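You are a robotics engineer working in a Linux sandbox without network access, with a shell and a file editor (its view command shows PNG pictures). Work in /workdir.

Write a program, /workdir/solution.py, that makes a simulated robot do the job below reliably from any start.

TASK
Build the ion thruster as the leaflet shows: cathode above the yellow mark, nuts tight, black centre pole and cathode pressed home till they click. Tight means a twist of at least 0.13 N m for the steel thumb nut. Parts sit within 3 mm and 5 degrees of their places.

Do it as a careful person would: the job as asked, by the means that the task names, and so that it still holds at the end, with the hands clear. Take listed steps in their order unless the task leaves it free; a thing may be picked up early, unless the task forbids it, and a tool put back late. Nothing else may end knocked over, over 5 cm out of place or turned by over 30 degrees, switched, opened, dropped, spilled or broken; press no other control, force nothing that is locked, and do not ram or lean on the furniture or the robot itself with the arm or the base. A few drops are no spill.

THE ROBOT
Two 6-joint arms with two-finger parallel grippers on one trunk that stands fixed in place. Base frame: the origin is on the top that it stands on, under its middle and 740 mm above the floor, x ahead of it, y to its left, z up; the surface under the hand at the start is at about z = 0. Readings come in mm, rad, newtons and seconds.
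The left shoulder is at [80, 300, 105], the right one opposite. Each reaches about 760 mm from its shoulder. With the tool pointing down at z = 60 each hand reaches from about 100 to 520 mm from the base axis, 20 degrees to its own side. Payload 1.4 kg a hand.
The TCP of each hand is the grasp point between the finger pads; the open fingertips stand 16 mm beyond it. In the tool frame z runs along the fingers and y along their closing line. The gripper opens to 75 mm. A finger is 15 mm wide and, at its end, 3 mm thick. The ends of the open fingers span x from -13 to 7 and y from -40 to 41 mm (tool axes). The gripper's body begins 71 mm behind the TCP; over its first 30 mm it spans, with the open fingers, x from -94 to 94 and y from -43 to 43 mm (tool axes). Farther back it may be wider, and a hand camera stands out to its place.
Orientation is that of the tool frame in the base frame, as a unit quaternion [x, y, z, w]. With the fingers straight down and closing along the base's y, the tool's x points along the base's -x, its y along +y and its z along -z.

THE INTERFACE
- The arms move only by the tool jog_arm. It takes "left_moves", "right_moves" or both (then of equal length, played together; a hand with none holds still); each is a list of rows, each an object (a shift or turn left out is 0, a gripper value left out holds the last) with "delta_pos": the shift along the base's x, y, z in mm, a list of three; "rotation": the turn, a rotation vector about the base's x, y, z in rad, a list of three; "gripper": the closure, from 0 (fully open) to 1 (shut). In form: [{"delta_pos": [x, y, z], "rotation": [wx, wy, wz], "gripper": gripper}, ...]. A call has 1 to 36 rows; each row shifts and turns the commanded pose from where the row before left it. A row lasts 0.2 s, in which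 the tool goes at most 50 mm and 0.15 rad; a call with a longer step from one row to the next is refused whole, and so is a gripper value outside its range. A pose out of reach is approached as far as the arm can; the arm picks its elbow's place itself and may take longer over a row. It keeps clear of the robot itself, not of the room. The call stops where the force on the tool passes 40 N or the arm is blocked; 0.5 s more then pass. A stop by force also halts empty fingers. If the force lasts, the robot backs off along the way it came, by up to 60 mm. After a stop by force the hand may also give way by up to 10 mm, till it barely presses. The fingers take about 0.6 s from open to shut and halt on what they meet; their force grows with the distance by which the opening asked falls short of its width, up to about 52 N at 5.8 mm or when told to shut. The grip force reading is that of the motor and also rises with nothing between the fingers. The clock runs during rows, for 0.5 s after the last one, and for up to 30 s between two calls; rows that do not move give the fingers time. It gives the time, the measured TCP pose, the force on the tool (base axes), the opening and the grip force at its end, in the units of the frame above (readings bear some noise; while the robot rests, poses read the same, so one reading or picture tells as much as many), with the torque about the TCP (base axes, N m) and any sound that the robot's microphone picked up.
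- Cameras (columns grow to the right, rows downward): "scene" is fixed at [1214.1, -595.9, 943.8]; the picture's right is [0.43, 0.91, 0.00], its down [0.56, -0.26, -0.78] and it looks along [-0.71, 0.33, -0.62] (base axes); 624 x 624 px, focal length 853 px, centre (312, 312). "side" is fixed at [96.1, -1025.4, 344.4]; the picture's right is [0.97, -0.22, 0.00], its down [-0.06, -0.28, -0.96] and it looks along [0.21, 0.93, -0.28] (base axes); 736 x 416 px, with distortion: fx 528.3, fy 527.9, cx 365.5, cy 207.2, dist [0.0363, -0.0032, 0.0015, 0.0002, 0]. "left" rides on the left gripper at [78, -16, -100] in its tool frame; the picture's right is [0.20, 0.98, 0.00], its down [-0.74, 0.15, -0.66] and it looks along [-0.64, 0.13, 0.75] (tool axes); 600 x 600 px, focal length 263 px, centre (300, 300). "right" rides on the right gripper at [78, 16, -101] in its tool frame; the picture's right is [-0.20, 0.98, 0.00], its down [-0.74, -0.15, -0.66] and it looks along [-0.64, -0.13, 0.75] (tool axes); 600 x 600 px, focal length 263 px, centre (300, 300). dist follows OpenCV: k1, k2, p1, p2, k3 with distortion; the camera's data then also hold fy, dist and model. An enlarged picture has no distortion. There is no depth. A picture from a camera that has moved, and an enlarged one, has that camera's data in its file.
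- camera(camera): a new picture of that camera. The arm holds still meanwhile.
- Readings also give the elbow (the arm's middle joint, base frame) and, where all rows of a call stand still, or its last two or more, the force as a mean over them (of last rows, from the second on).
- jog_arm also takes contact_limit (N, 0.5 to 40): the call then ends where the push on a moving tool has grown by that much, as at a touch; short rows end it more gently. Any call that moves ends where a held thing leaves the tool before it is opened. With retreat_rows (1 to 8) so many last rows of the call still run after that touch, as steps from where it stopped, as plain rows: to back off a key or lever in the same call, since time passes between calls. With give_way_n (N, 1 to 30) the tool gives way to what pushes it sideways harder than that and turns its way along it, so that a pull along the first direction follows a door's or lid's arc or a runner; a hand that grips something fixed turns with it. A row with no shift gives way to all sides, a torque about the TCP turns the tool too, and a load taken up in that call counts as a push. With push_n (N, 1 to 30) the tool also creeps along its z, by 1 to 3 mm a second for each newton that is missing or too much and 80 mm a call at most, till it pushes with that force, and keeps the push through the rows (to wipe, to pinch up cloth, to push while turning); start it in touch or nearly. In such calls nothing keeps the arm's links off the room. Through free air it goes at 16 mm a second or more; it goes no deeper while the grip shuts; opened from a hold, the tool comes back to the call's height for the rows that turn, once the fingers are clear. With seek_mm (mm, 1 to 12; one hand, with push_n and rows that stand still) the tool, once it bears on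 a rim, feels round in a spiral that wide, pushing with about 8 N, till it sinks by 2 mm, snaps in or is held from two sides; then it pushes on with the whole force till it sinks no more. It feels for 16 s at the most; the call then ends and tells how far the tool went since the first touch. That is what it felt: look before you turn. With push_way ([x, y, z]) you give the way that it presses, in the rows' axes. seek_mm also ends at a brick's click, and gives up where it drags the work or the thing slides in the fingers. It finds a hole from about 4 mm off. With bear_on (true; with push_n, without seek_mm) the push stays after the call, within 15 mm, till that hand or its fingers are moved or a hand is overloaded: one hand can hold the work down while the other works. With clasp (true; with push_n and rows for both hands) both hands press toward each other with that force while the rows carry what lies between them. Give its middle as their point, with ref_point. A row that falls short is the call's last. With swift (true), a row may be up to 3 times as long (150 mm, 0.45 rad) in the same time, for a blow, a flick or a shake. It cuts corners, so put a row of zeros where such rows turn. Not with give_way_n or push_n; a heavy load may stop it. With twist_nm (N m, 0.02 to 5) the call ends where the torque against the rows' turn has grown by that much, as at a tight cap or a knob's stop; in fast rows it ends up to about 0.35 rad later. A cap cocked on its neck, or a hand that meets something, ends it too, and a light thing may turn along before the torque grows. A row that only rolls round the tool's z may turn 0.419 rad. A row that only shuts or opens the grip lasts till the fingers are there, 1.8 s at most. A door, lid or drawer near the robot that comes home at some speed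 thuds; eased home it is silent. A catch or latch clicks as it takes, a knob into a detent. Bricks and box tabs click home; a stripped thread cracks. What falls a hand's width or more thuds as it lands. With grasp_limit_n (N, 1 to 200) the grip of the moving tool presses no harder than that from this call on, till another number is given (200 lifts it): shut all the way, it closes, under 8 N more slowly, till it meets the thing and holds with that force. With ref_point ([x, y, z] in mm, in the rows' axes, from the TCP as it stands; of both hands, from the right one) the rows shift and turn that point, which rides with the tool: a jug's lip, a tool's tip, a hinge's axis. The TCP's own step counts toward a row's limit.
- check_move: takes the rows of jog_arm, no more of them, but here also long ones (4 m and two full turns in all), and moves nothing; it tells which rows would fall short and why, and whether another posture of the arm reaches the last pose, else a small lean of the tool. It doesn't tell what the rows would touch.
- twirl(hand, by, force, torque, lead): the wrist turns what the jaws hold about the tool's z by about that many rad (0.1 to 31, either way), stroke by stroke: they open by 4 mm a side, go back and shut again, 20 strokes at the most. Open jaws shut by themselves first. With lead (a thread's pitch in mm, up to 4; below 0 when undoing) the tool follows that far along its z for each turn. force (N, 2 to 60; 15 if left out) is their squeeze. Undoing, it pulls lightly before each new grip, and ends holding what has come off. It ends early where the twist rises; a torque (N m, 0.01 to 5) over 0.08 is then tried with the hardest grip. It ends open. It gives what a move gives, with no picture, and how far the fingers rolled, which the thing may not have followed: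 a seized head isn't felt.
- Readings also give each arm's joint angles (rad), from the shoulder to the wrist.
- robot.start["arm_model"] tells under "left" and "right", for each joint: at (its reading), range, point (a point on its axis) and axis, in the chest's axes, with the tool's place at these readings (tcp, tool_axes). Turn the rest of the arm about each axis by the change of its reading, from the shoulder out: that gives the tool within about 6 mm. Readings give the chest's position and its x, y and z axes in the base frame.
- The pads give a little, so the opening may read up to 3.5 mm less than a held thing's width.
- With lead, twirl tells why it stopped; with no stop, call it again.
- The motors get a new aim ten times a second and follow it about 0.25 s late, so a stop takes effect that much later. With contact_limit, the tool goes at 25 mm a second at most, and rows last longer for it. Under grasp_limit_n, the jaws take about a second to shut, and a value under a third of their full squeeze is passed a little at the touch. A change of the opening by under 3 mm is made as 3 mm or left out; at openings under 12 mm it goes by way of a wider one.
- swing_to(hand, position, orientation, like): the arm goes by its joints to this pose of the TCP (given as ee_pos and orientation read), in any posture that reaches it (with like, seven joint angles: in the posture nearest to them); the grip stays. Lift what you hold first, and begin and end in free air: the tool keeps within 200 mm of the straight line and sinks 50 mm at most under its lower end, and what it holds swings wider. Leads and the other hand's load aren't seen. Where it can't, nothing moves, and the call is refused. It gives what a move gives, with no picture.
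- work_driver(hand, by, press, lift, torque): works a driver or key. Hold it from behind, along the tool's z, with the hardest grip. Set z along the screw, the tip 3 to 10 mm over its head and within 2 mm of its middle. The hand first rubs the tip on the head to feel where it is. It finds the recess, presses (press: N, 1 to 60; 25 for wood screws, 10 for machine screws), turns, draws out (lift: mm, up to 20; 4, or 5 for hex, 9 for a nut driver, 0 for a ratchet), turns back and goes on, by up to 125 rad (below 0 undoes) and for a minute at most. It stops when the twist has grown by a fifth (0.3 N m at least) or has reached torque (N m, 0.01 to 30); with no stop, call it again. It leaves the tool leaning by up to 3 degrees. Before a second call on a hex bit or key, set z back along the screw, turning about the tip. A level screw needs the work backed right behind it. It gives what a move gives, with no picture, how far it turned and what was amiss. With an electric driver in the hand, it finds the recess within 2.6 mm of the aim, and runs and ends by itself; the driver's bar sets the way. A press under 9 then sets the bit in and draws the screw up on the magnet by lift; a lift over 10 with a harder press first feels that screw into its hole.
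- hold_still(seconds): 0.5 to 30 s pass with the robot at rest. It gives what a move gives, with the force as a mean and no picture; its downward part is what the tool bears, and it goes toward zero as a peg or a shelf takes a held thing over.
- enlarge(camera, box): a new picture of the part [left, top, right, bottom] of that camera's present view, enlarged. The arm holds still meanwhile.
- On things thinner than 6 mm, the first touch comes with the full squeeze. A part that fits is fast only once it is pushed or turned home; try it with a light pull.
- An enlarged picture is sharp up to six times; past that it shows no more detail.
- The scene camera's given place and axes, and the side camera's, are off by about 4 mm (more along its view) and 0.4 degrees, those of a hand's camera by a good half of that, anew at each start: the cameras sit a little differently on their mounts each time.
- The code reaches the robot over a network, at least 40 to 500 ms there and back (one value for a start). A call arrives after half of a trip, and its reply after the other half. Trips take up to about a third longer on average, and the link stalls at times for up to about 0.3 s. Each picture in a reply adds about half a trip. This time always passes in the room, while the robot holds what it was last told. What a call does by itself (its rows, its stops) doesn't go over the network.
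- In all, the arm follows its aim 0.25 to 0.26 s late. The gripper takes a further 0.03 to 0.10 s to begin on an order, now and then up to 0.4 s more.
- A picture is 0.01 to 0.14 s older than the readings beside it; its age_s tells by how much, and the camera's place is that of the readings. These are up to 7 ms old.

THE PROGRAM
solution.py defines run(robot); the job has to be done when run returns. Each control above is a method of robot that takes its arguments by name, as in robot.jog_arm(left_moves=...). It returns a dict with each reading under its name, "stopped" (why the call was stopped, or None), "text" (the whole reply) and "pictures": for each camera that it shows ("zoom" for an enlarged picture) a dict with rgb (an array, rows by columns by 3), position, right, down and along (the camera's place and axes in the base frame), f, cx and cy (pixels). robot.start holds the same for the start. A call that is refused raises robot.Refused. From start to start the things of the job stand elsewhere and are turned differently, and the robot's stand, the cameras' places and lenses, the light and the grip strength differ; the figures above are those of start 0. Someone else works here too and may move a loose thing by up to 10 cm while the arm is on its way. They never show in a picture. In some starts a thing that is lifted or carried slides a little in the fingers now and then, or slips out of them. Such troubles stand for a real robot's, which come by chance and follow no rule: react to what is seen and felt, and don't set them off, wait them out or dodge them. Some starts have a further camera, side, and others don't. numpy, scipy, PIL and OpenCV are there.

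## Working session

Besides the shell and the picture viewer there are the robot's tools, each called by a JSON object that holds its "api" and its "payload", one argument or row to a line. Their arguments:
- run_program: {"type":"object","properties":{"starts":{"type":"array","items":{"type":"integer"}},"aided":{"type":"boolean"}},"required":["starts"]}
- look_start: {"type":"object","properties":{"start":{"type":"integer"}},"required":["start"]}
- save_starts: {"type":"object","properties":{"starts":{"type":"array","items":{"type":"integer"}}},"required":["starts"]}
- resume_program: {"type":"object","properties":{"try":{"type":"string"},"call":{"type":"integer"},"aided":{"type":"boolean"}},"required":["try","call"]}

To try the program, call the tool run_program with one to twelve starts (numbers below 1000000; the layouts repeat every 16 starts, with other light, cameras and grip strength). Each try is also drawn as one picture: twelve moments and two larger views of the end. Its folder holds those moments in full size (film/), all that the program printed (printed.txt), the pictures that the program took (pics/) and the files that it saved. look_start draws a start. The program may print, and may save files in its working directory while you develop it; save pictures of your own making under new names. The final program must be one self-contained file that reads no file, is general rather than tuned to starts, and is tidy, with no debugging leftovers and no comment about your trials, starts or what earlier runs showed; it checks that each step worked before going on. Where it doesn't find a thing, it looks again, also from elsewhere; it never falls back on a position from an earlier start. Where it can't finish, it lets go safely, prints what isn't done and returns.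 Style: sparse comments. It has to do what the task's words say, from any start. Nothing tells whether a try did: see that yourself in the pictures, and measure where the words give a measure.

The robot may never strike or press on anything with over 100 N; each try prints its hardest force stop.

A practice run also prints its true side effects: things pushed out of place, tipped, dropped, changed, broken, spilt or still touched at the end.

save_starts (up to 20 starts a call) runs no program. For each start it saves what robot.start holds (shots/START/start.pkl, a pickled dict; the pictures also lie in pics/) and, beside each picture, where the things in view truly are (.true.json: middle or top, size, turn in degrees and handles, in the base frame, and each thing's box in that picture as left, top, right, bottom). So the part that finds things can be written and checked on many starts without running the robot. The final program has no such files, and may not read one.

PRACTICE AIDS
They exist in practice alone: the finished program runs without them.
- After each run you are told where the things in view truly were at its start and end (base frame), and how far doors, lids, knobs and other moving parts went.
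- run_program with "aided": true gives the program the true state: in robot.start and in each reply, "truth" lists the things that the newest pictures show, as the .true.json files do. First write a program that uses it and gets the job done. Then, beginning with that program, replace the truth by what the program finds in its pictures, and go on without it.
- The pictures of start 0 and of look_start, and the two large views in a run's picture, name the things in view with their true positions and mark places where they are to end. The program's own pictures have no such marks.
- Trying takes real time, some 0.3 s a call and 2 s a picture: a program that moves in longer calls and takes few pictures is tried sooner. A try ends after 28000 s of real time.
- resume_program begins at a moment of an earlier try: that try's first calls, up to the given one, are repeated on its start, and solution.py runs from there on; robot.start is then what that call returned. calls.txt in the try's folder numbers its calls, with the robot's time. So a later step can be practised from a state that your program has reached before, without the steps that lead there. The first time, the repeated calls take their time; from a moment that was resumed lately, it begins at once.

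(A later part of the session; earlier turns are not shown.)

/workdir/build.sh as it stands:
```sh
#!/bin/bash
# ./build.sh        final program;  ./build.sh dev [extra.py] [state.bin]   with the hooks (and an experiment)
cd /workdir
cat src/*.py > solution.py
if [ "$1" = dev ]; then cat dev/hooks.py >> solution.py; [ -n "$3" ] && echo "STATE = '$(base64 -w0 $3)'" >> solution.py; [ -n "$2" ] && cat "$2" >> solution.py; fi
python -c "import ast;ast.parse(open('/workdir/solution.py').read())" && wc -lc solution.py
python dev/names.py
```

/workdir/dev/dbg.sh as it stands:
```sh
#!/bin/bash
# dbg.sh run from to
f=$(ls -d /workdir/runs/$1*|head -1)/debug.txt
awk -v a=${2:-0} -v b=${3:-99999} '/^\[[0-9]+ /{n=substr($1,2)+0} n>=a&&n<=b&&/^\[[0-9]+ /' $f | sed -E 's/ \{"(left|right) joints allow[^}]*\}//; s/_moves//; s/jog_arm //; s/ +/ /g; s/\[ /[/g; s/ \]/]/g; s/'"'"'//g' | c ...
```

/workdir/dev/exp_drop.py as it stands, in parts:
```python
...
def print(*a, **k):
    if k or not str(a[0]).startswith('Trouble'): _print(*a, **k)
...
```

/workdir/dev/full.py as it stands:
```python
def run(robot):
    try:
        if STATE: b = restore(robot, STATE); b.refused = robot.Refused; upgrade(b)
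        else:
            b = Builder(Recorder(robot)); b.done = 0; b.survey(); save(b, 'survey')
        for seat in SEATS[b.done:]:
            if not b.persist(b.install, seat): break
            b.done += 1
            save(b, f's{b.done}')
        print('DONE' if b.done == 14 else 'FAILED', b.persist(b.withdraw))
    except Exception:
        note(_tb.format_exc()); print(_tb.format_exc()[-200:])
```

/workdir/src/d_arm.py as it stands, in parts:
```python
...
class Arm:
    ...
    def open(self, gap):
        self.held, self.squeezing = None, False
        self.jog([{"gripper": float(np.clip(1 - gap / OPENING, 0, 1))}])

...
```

```bash
cd /workdir && dev/dbg.sh 027_start17 699 999 220 | grep -vE "\] (mount|fetch|recover|search|relays|locate [a-z]|fit inspect match cathode 0.[0-6])" | cut -c1-150 | head -62; ./build.sh dev dev/full.py runs/026_start22/state_719_s13.bin
```

```text
[699 1832s] install seat cathode[39.5 0. 8.]
[700 1835s] {right: 5} [448.6 -302.1 162.4] F [2. 0.1 1.3] M [0.03 0.03 -0.03] gap 26.4 0.1 
[701 1836s] {right: 1} [449.6 -302.3 162.6] F [-0.5 0.4 -1.2] M [-0.04 0.01 -0.02] gap 75.0 0.0 
[702 1838s] scan 0.2s + [] - []
[704 1842s] fit inspect match cathode 0.90/207 [-24.28 2.83 6.09 -1.6 6.4 -0.01] at [644.8 -320.2 9.7] f=1579
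[704 1843s] tile 703 cathode [cathode@[649. -295. 9.] 0.90 tilt 92]
[704 1843s] locate -> [cathode@[649. -295. 9.]]
[704 1843s] plan cathode@[649. -295. 9.] site[419. -168. 92.]
[704 1857s] plan -> opt(cost=5.17 arm=right above=[0.04 0.91 0.92 0.7 0.15 0.23] part=cathode@[649. -295. 9.] goal=site[266. -518. 8.])
[705 1872s] {right: 11} [645.4 -294.7 142.9] F [-4.4 -0.8 -1.3] M [0. 0.02 0.03] gap 75.0 0.0 
[706 1872s] scan 0.2s + [] - []
[706 1873s] grasp right cathode@[649. -295. 9.] [0.6 -14. 26. 2.7 -126. -126.] opt(cost=1.84 above=[0.04 0.91 0.92 0.7 0.15 0.23] gap=66.00)
[707 1874s] {right: 1} [645.9 -294.5 142.6] F [-0.6 -0.8 -1.] M [0. -0.03 0.01] gap 66.0 0.0 
[708 1876s] {right: 3} [644.9 -293.4 42.6] F [-0.2 0. 0.4] M [-0.03 0.02 0.] gap 66.0 0.1 
[709 1877s] fit inspect match cathode 0.91/205 [-1.37 -2.1 -1.58 -0.36 0.1 -0.] at [642.2 -321.3 9.6] f=1067
[710 1879s] {right: 3, contact_limit: 12} [640.3 -294.9 17.1] F [0.1 0.3 1.2] M [0.01 -0.01 -0.01] gap 66.0 0.0 
[711 1880s] fit inspect match cathode 0.90/204 [0.84 1.83 -1.19 -0.69 0.5 0.] at [643.7 -322.9 8.6] f=1128
[712 1882s] {right: 1, contact_limit: 12} [642.9 -296. 9.9] F [-1.9 0. 0.3] M [0. 0.01 0.] gap 66.0 0.0 
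[713 1885s] {right: 1, grasp_limit_n: 50} [644.1 -296.6 9.8] F [-0.7 0.1 0.3] M [-0.01 0.01 -0.01] gap 50.8 54.3 
[714 1887s] {right: 3} [642.2 -297.3 36.5] F [-0.7 0.9 -1.8] M [0. -0.02 -0.01] gap 50.8 54.1 
[715 1889s] {right: 1} [644.7 -296.7 43.1] F [-4.2 0.5 -0.6] M [0.01 0. 0.04] gap 50.8 54.1 
[716 1890s] {right: 1} [643. -297. 38.4] F [3.9 0.3 -0.4] M [-0.01 0. 0.01] gap 50.8 54.3 
[716 1890s] set_down right site[266. -518. 8.]
[716 1890s] bring right .
[717 1901s] {right: 26} [294.8 -492.3 141.9] F [1. -0.7 0.3] M [-0.01 0. -0.03] gap 50.8 54.3 
[718 1902s] fit bring check_hold cathode 0.95/189 [0.36 0.12 0.12 0.95 -0.13 0.03] at [272.6 -523.2 135.4] f=987
[718 1902s] bring -> opt(cost=0.84 above=[-0.69 0.42 1.64 1.21 0.04 0.2] gap=66.00)
[719 1906s] {right: 5} [290.5 -487.8 51.1] F [1.3 -1.2 0.1] M [0.02 0.01 0.01] gap 50.8 54.1 
[720 1908s] {right: 2, contact_limit: 12} [291.1 -489.9 29.9] F [-0.8 -0.1 0.4] M [0.04 0.03 0.01] gap 50.8 54.0 
[721 1912s] {right: 7, contact_limit: 6} [291.7 -488.9 21.1] F [-1.3 0.2 0.4] M [0. 0.05 0.04] gap 50.8 54.4 {stopped: row 7 (right hand): the force o
[722 1914s] {right: 1} [292. -488.8 20.4] F [-2.2 1. -0.3] M [0.01 0.01 0.01] gap 65.8 0.0 
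[723 1916s] {right: 3} [291.8 -489.3 49.] F [-1. 0.5 -0.6] M [0.02 -0.02 0.03] gap 65.8 0.1 
[723 1916s] locate -> [cathode@[284. -500. 8.]]
[723 1916s] plan cathode@[284. -500. 8.] site[419. -168. 92.]
[723 1918s] plan -> opt(cost=2.01 arm=right above=[-0.29 0.52 1.71 1.29 0.47 -0.91] part=cathode@[284. -500. 8.] goal=site[419. -168. 92.])
[724 1927s] {right: 18} [299.9 -483.3 150.4] F [-2.6 -0.6 -0.9] M [0.03 -0.02 0.02] gap 65.8 0.1 
[725 1928s] fit recheck match cathode 0.68/207 [6.72 -8.38 -0.58 -1.65 0.58 0.03] at [270.2 -523.3 16.9] f=263
[726 1929s] fit inspect match cathode 0.86/207 [6.19 -0.43 0.36 0.2 -1.69 -0.] at [270.3 -522.5 8.9] f=1579
[726 1929s] scan 1.2s + [] - []
[726 1930s] grasp right cathode@[288. -503. 8.] [-10.4 0. 45. 0. 120. 0.] opt(cost=1.47 above=[-0.3 0.51 1.71 1.27 0.48 -0.95] gap=28.00)
[727 1932s] {right: 1} [299.1 -483.6 149.8] F [1.7 0.1 -0.3] M [0.02 -0.01 -0.03] gap 27.7 0.0 
[728 1934s] {right: 5} [301.4 -487.8 51.3] F [-0.6 0.6 0.5] M [0.02 0.02 -0.03] gap 27.7 0.1 
[729 1935s] fit inspect match cathode 0.89/207 [-1.42 0.6 -1.67 0.31 0.94 -0.] at [268.7 -523.2 10.] f=1214
[730 1937s] {right: 3, contact_limit: 12} [300.8 -486.7 27.6] F [0.2 -1. 1.1] M [-0.04 0.03 0.02] gap 27.7 0.1 
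[731 1938s] fit inspect match cathode 0.87/207 [0.08 0.01 1.77 -0.27 -0.18 -0.] at [270. -521.7 9.4] f=1112
[732 1939s] {right: 1, contact_limit: 12} [301.8 -486.6 21.5] F [1.1 -0.4 0.6] M [0.06 -0.02 0.01] gap 27.7 0.0 
[733 1941s] {right: 1, grasp_limit_n: 50} [301.7 -486.8 21.4] F [1. 0.1 0.4] M [-0.01 0.03 -0.03] gap 12.5 53.7 
[734 1944s] {right: 3} [301.1 -486.7 49.6] F [1.1 0.3 -1.3] M [-0.02 -0.05 0.] gap 12.5 54.2 
[734 1944s] bring right .
[735 1956s] {right: 24} [412.3 -183.4 172.] F [-1.5 0.6 -1.6] M [-0.02 -0.02 -0.01] gap 12.5 53.7 
[736 1958s] fit bring check_hold cathode 0.90/149 [0.69 0.14 -1.08 0.22 -0.21 -0.06] at [417.9 -168.4 134.6] f=951
[736 1958s] bring -> opt(cost=1.05 above=[-0. 0.1 1.8 0.8 -0.97 -0.87] gap=22.00)
[737 1959s] {right: 1} [414.5 -181.1 156.3] F [-0.2 -0.4 0.9] M [-0.01 0.08 0.02] gap 12.5 54.5 
[737 1959s] insert
[738 1961s] {right: 2, contact_limit: 12} [416. -182. 148.9] F [-0.2 0.2 1.5] M [-0.03 0.04 0.01] gap 12.5 53.4 
[739 1963s] fit sight_thruster measure thruster 0.80/864 [0.04 -1.12 0.17 0.13 -0.04 0.12] at [391.9 -139.2 0.2] f=669
[739 1963s] fit look check_hold cathode 0.90/149 [-0.11 0.03 -0.04 0.07 0.69 0.05] at [420.2 -167.3 109.6] f=669
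[739 1963s] MISS True [1.23 -1.19 19.15 0.08 0.71 -0.05]
[740 1967s] {right: 2, contact_limit: 12} [414.2 -182.4 146.2] F [1.1 -0.9 0.] M [-0.01 0.03 0.01] gap 12.5 53.9 
[741 1969s] {right: 1, contact_limit: 12} [414.5 -183.8 148.] F [-1. 1.2 -1.6] M [0.01 0. -0.03] gap 12.5 54.2 
[742 1971s] fit sight_thruster measure thruster 0.80/862 [0.9 -0.4 0.11 0.09 -0.07 -0.03] at [392.9 -139.4 0.1] f=669
[742 1971s] fit look check_hold cathode 0.87/149 [-0.08 -0.01 -0.01 -0.06 0.14 -0.04] at [419. -168.2 109.2] f=669
   2133 1602356 solution.py
unused local add {'votes'}
unused local __init__ {'limit'}
```

{"api": "resume_program", "payload": {
  "try": "026_start22",
  "call": 719
}}

```text
start 22: the program ran to its end; ended at 1205 s after 48 calls; force stops 0; side effects: none; picture: runs/028_start22/film.png
truly, at the start (base frame, mm): small coil middle [363.0, 59.0, 23.0], turned -97.0 degrees; ceramic channel middle [267.0, -377.0, 28.0], turned -80.0 degrees; anode ring middle [400.0, -348.0, 13.0], turned -80.0 degrees; large coil middle [371.0, 133.0, 26.0], turned -97.0 degrees; large coil middle [354.0, -16.0, 26.0], turned -97.0 degrees; large coil middle [442.0, 90.0, 26.0], turned -97.0 degrees; large coil middle [432.0, 10.0, 26.0], turned -97.0 degrees; pole plate middle [403.0, -472.0, 16.0], turned -80.0 degrees; steel thumb nut middle [294.0, 145.0, 12.0], turned -97.0 degrees; steel thumb nut middle [288.0, 93.0, 12.0], turned -97.0 degrees; steel thumb nut middle [282.0, 42.0, 12.0], turned -97.0 degrees; steel thumb nut middle [276.0, -10.0, 12.0], turned -97.0 degrees; centre pole middle [277.0, -458.0, 12.0], turned -80.0 degrees; hollow cathode middle [143.0, -378.0, 8.0], turned -8.0 degrees; blue kit tray middle [346.0, -436.0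, 6.0], turned -80.0 degrees; leaflet middle [642.0, -216.0, 133.0], turned -96.0 degrees
truly, at the end (base frame, mm): small coil middle [326.0, -154.0, 57.0], turned -118.0 degrees; ceramic channel middle [326.0, -154.0, 62.0], turned -33.0 degrees; anode ring middle [325.0, -155.0, 51.0], turned -43.0 degrees; large coil middle [286.0, -191.0, 60.0], turned -119.0 degrees; large coil middle [361.0, -194.0, 60.0], turned -150.0 degrees; large coil middle [289.0, -115.0, 60.0], turned -129.0 degrees; large coil middle [365.0, -118.0, 60.0], turned -109.0 degrees; pole plate middle [326.0, -155.0, 94.0], turned -93.0 degrees; steel thumb nut middle [286.0, -191.0, 94.0], turned -149.0 degrees; steel thumb nut middle [289.0, -115.0, 94.0], turned -138.0 degrees; steel thumb nut middle [365.0, -119.0, 94.0], turned -134.0 degrees; steel thumb nut middle [362.0, -194.0, 94.0], turned -130.0 degrees; centre pole middle [326.0, -155.0, 90.0], turned -22.0 degrees; hollow cathode middle [324.0, -195.0, 116.0], turned -107.0 degrees; cathode holder middle [288.0, -525.0, 16.0], turned -80.0 degrees; blue kit tray middle [346.0, -436.0, 6.0], turned -80.0 degrees
DONE True
```

```bash
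cd /workdir && dev/dbg.sh 028_start22 730 999 220 | grep -vE "\] (mount|fetch|recover|search|relays|locate [a-z]|fit inspect match cathode 0.[0-6]|fit look)" | cut -c1-170 | head -62; n=$(grep "SAVED" runs/026_start25/debug.txt | grep s12 | cut -d' ' -f4); dev/dbg.sh 026_start25 $n 9999 260 | sed -n '/tighten/,/SAVED/p' | grep -E "twist|stroke ->|exam" | cut -c1-230
```

```text
[730 1110s] {right: 1, grasp_limit_n: 50} [149.2 -346.2 24.9] F [0. 0.1 3.4] M [-0.01 -0.06 -0.01] gap 12.4 54.5 
[731 1111s] {right: 3} [149.9 -346.3 51.8] F [-0.2 -0.5 -0.9] M [0.03 -0.02 0.] gap 12.4 53.7 
[732 1112s] {right: 1} [149.2 -346.3 55.] F [1.4 -0.5 -0.4] M [-0.01 -0.01 -0.07] gap 12.4 54.1 
[732 1112s] bring right .
[733 1121s] {right: 34} [310.1 -194.2 231.] F [-1.3 0.9 -0.6] M [-0.03 0. 0.] gap 12.4 53.8 
[734 1122s] fit bring check_hold cathode 0.90/102 [-0.27 -0.39 0.47 -0.55 0.66 -0.03] at [306.6 -191.1 194.4] f=1273
[734 1122s] bring -> opt(cost=1.74 above=[-0.27 0.27 2.24 1.09 -1.44 1.17] gap=22.00)
[735 1124s] {right: 5} [341.6 -199.4 155.] F [-1. 0.6 0.2] M [0.01 -0.01 -0.02] gap 12.4 54.6 
[735 1124s] insert
[736 1126s] {right: 2, contact_limit: 12} [339.8 -203.8 150.1] F [-0.5 0.5 0.4] M [0.04 -0.05 0.01] gap 12.4 54.0 
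[737 1127s] {right: 1, contact_limit: 12} [341.1 -202. 149.3] F [-0.1 -1.6 0.2] M [0. 0.01 0.03] gap 12.4 53.8 
[738 1129s] fit sight_thruster measure thruster 0.82/564 [1.55 -13.18 3.97 -0.12 0.08 0.25] at [311.8 -155.6 4.] f=918
[738 1130s] MISS True [-4.1 12.69 15.22 -0.1 0.44 -0.5]
[739 1135s] {right: 3, contact_limit: 12} [329.8 -201.7 154.4] F [0.5 -1. 1.] M [0.01 -0.04 0.03] gap 12.4 54.0 
[740 1136s] fit sight_thruster measure thruster 0.82/654 [0.54 0.03 0.01 -0.04 0.1 -0.14] at [325.1 -155.1 0.] f=918
[740 1137s] MISS True [-1.56 0.21 19.33 0.49 -0.46 0.14]
[741 1139s] {right: 2, contact_limit: 12} [328.1 -203.4 154.8] F [0.5 0.8 -0.3] M [-0.03 0. 0.] gap 12.4 53.8 
[742 1141s] fit sight_thruster measure thruster 0.83/672 [-0.06 0.25 -0.09 0.02 0.05 -0.06] at [325.3 -154.6 -0.1] f=918
[742 1141s] MISS True [0.17 -2.09 19.13 0. -0.02 0.33]
[743 1143s] {right: 2, contact_limit: 12} [330.1 -203.6 152.7] F [0.3 0.3 0.7] M [0.01 -0.01 0.] gap 12.4 54.2 
[744 1145s] fit sight_thruster measure thruster 0.79/679 [-0.64 -0.65 0.17 -0.02 0.03 0.05] at [324.4 -153.9 0.2] f=918
[744 1145s] MISS True [0.46 0.82 17.22 0.08 -0.34 -0.03]
[745 1148s] {right: 4, contact_limit: 8} [329.9 -204.7 147.8] F [0. -0.3 0.6] M [0.04 0.02 -0.02] gap 12.4 53.9 
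[746 1151s] {right: 4, contact_limit: 8} [329.4 -202.8 140.4] F [-0.6 2.2 1.] M [0.06 0.02 0.] gap 12.4 54.4 
[747 1153s] {right: 1, contact_limit: 8} [329.8 -203.7 137.5] F [1.4 0.4 0.5] M [0.01 -0.03 -0.02] gap 12.4 53.8 
[748 1154s] {right: 1} [328.1 -203.4 136.] F [1.1 -1.5 -1.2] M [0.05 0.01 -0.02] gap 22.5 0.1 
[749 1155s] {right: 3} [327.9 -203.8 165.9] F [-0.3 -0.8 -1.] M [0.01 0. -0.06] gap 22.5 0.0 
[749 1155s] examine right seat cathode[39.5 0. 8.] 1.50
[750 1157s] fit sight_thruster measure thruster 0.82/683 [0.44 0.6 0.06 0.15 0.22 -0.13] at [325.6 -155.1 0.1] f=1039
[750 1157s] fit g examine cathode 0.93/117 [-0.88 -0.21 -0.96 -0.08 0.45 0.] at [323.3 -193.5 90.5] f=1039
[750 1157s] examine -> True
[750 1157s] press seat cathode[39.5 0. 8.]
[751 1161s] {right: 27} [326.6 -201.3 177.2] F [-2.6 -0.3 -2.2] M [0.01 -0.01 -0.02] gap 22.5 0.0 
[752 1162s] {right: 1} [326.5 -201.4 177.2] F [-0.2 -0.7 0.] M [-0.02 0. 0.] gap 0.0 41.4 
[753 1162s] {right: 1} [327.8 -202.1 176.9] F [-0.8 0.9 0.1] M [-0.03 0. 0.02] gap 0.0 41.6 
[754 1164s] fit sight_thruster measure thruster 0.81/1921 [0.48 -0.04 -0.39 -0.02 0.11 -0.07] at [325. -155.1 -0.4] f=556
[755 1166s] {right: 1, contact_limit: 10} [325.2 -202.9 166.9] F [1.2 0.5 2.1] M [0. 0.04 0.01] gap 0.0 41.6 
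[756 1166s] {right: 1, contact_limit: 10} [327.2 -201.8 167.1] F [-0.4 0.4 0.4] M [-0.02 0.02 0.01] gap 0.0 41.0 
[757 1168s] fit sight_thruster measure thruster 0.78/1929 [0.13 0.11 -0.03 -0.02 0.04 -0.01] at [325.2 -154.8 -0.] f=544
[758 1169s] {right: 1, contact_limit: 10} [328.8 -201.8 159.] F [0.7 0. 2.3] M [0. 0.03 0.04] gap 0.0 41.5 
[759 1173s] {right: 8, push_n: 14, push_way: [0, 0, -1]} [330.1 -200.4 153.2] F [-0.5 -0.3 16.8] M [0.04 -0.04 0.03] gap 0.0 41.8 
[760 1177s] {right: 8, push_n: 23, push_way: [0, 0, -1]} [329.2 -200.9 149.6] F [-3.2 -0.3 21.5] M [0.03 -0.09 0.02] gap 0.0 41.6 {heard: snap}
[761 1178s] {right: 3} [327.8 -202. 169.7] F [-1.5 -0.7 -1.4] M [0.01 0.01 0.] gap 0.0 41.4 
[762 1179s] {right: 1} [328. -203.5 177.] F [-0.5 0.3 -0.9] M [0.01 -0.03 0.02] gap 0.0 41.3 
[763 1179s] {right: 1} [327.4 -203.3 177.7] F [1.5 0.1 0.6] M [-0.02 0.01 0.01] gap 28.1 0.0 
[763 1179s] examine right seat cathode[39.5 0. 8.] 0
[764 1181s] fit sight_thruster measure thruster 0.69/884 [0.56 0.66 -0.36 -0. 0.06 -0.17] at [325.7 -155.2 -0.4] f=974
[764 1181s] fit g examine cathode 0.88/157 [0.14 0.09 -1.06 -0.87 -0.21 0.] at [323.5 -194.6 88.9] f=974
[764 1181s] examine -> True
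[764 1181s] SAVED 764 s14
[764 1181s] withdraw
[765 1182s] {left: 2} [185.7 489.9 178.1] F [-1.2 -0.4 -0.9] M [0. 0. -0.03] gap 36.1 0.1 
[766 1185s] {right: 17} [190.2 -454.5 176.5] F [1. -0.8 0.6] M [-0.04 -0.01 0.] gap 28.1 0.1 
[767 1185s] {left: 2} [185.5 485.1 179.9] F [0.4 1.5 0.7] M [-0.01 0.07 0.02] gap 36.1 0.0 
[637 1738s] {right: 15, twist_nm: 0.2, swift: True} [286.1 -104.1 105.5] F [-1.5 -1. 0.8] M [0.07 -0.16 0.04] gap 16.6 49.8 
[638 1740s] stroke -> [4.00, False]
[641 1758s] {right: 15, twist_nm: 0.2, swift: True} [285.8 -103.3 105.7] F [0.1 1.7 0.5] M [0.03 -0.1 0.05] gap 16.7 49.6 
[642 1761s] stroke -> [3.99, False]
[645 1778s] {right: 15, twist_nm: 0.2, swift: True} [285.9 -103.4 106.4] F [1.6 0.7 3.1] M [-0.1 -0.03 0.04] gap 16.7 51.4 
[646 1780s] stroke -> [4.00, False]
[649 1797s] {right: 15, twist_nm: 0.2, swift: True} [285.9 -103.3 106.] F [2.7 1.7 -0.2] M [-0.08 0. 0.06] gap 16.8 50.9 
[650 1799s] stroke -> [4.00, False]
[653 1815s] {right: 15, twist_nm: 0.2, swift: True} [285.6 -103.7 106.3] F [1.8 -0.2 4.8] M [-0.05 -0.14 0.03] gap 16.8 40.4 
[654 1817s] stroke -> [4.00, False]
[657 1835s] {right: 15, twist_nm: 0.2, swift: True} [286.7 -104.5 105.3] F [-2. 0.1 0.2] M [-0.02 -0.13 0.03] gap 16.6 40.6 
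[658 1837s] stroke -> [4.01, False]
[661 1856s] {right: 15, twist_nm: 0.2, swift: True} [286.4 -104.8 105.8] F [0.9 0.8 1.3] M [-0.11 0.02 0.02] gap 16.6 41.1 
[662 1859s] stroke -> [4.01, False]
[665 1877s] {right: 15, twist_nm: 0.2, swift: True} [285.5 -103.3 105.8] F [2.9 1.9 2.6] M [-0.14 0.22 0.02] gap 16.6 40.8 
[666 1879s] stroke -> [4.00, False]
[669 1899s] {right: 15, twist_nm: 0.2, swift: True} [285.2 -103.1 106.3] F [-1. -1.4 0.7] M [0.07 -0.11 0.08] gap 16.6 41.6 
[670 1902s] stroke -> [4.01, False]
[673 1919s] {right: 15, twist_nm: 0.2, swift: True} [283.7 -102.6 110.9] F [-2.9 -1.2 -0.3] M [0.02 -0.03 -0.15] gap 16.6 42.1 {stopped: row 11 (right hand): the torque grew by the amount asked, stopped in row 11 (right hand): the
[674 1922s] stroke -> [2.59, True]
[677 1938s] {right: 9, twist_nm: 0.2, swift: False} [287.2 -109.1 111.3] F [0.4 0.5 2.7] M [-0.01 0.04 -0.02] gap 16.6 42.5 {stopped: row 5 (right hand): the torque grew by the amount asked, stopped in row 5 (right hand): the torq
[678 1941s] stroke -> [0.27, True]
[681 1945s] examine right seat thumb nut[38. -38. 86.] 0
[682 1947s] fit g examine thumb nut 0.83/189 [0.53 0.31 0.79 0.07 -0.39 0.] at [278.5 -94.3 86.8] f=1178
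[682 1947s] examine -> True
```

```bash
cd /workdir && cat > dev/nuts.py <<'EOF'
import sys,glob,re
for d in sorted(glob.glob(f'/workdir/runs/{sys.argv[1]}*')):
    t=open(d+'/debug.txt').read();out=[]
    for seg in t.split('] tighten seat')[1:]:
        S=re.findall(r'stroke -> \[(-?[\d.]+), (\w+)\]',seg)
        out.append(f"{sum(float(a) for a,_ in S):.1f}({''.join(b[0] for _,b in S[-3:])} {S[-1][0] if S else ''})")
    snaps=re.findall(r"'push_n': (\d+)[^\n]*'heard': 'snap",t)
    print(d[14:],*out,'snap',snaps,set(re.findall(r"'heard': '(\w+)",t)))
EOF
python dev/nuts.py 026
```

```text
026_start16 38.0(FTT 0.14) 38.2(FTT 0.06) 38.2(FTT 0.05) 38.2(FTT 0.16) snap ['14', '23'] {'snap'}
026_start17 37.9(FTT 0.02) 38.2(FTT 0.09) 38.0(FTT 0.04) 38.1(FTT 0.04) snap ['14'] {'snap'}
026_start18 37.9(FTT 0.03) 38.2(FTT 0.05) 38.2(FTT 0.13) 38.1(FTT 0.04) snap ['14', '14'] {'snap'}
026_start19 38.6(FTT 0.73) 38.7(FTT 0.34) 40.2(FTT 0.34) 38.5(FTT 0.04) snap ['14', '23'] {'snap'}
026_start20 37.9(FTT 0.04) 38.0(FTT 0.04) 38.1(FTT 0.08) 38.8(FTT 0.23) snap ['14', '14'] {'snap'}
026_start21 38.2(FTT 0.25) 38.1(FTT 0.08) 38.4(FTT 0.07) 38.0(FTT 0.05) snap ['14', '14'] {'snap'}
026_start22 37.9(FTT 0.04) 38.1(FTT 0.10) 38.1(FTT 0.05) 38.1(FTT 0.04) snap ['14', '23'] {'snap'}
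026_start23 38.2(FTT 0.07) 38.2(FTT 0.09) 38.2(FTT 0.19) 38.2(FTT 0.16) snap ['14', '23'] {'snap'}
026_start24 37.9(FTT 0.09) 38.3(FTT 0.17) 38.3(FTT 0.21) 38.2(FTT 0.07) snap ['23', '14'] {'snap'}
026_start25 42.0(FTT 0.04) 38.5(FTT 0.05) 38.3(FTT 0.12) 38.9(FTT 0.27) snap ['23', '23'] {'snap'}
026_start26 37.9(FTT 0.03) 38.1(FTT 0.05) 38.2(FTT 0.10) 38.1(FTT 0.04) snap ['14', '14'] {'snap'}
026_start27 37.9(FTT 0.04) 38.3(FTT 0.17) 38.4(FTT 0.21) 38.2(FTT 0.17) snap ['14', '14'] {'snap', 'thud'}
```

```bash
cd /workdir && ./build.sh dev dev/full.py && cp -r src bak/src_029; df -h /workdir | tail -1
```

```text
  2132 102261 solution.py
unused local add {'votes'}
unused local __init__ {'limit'}
/dev/vda        252G  9.4G   72G  12% /
```

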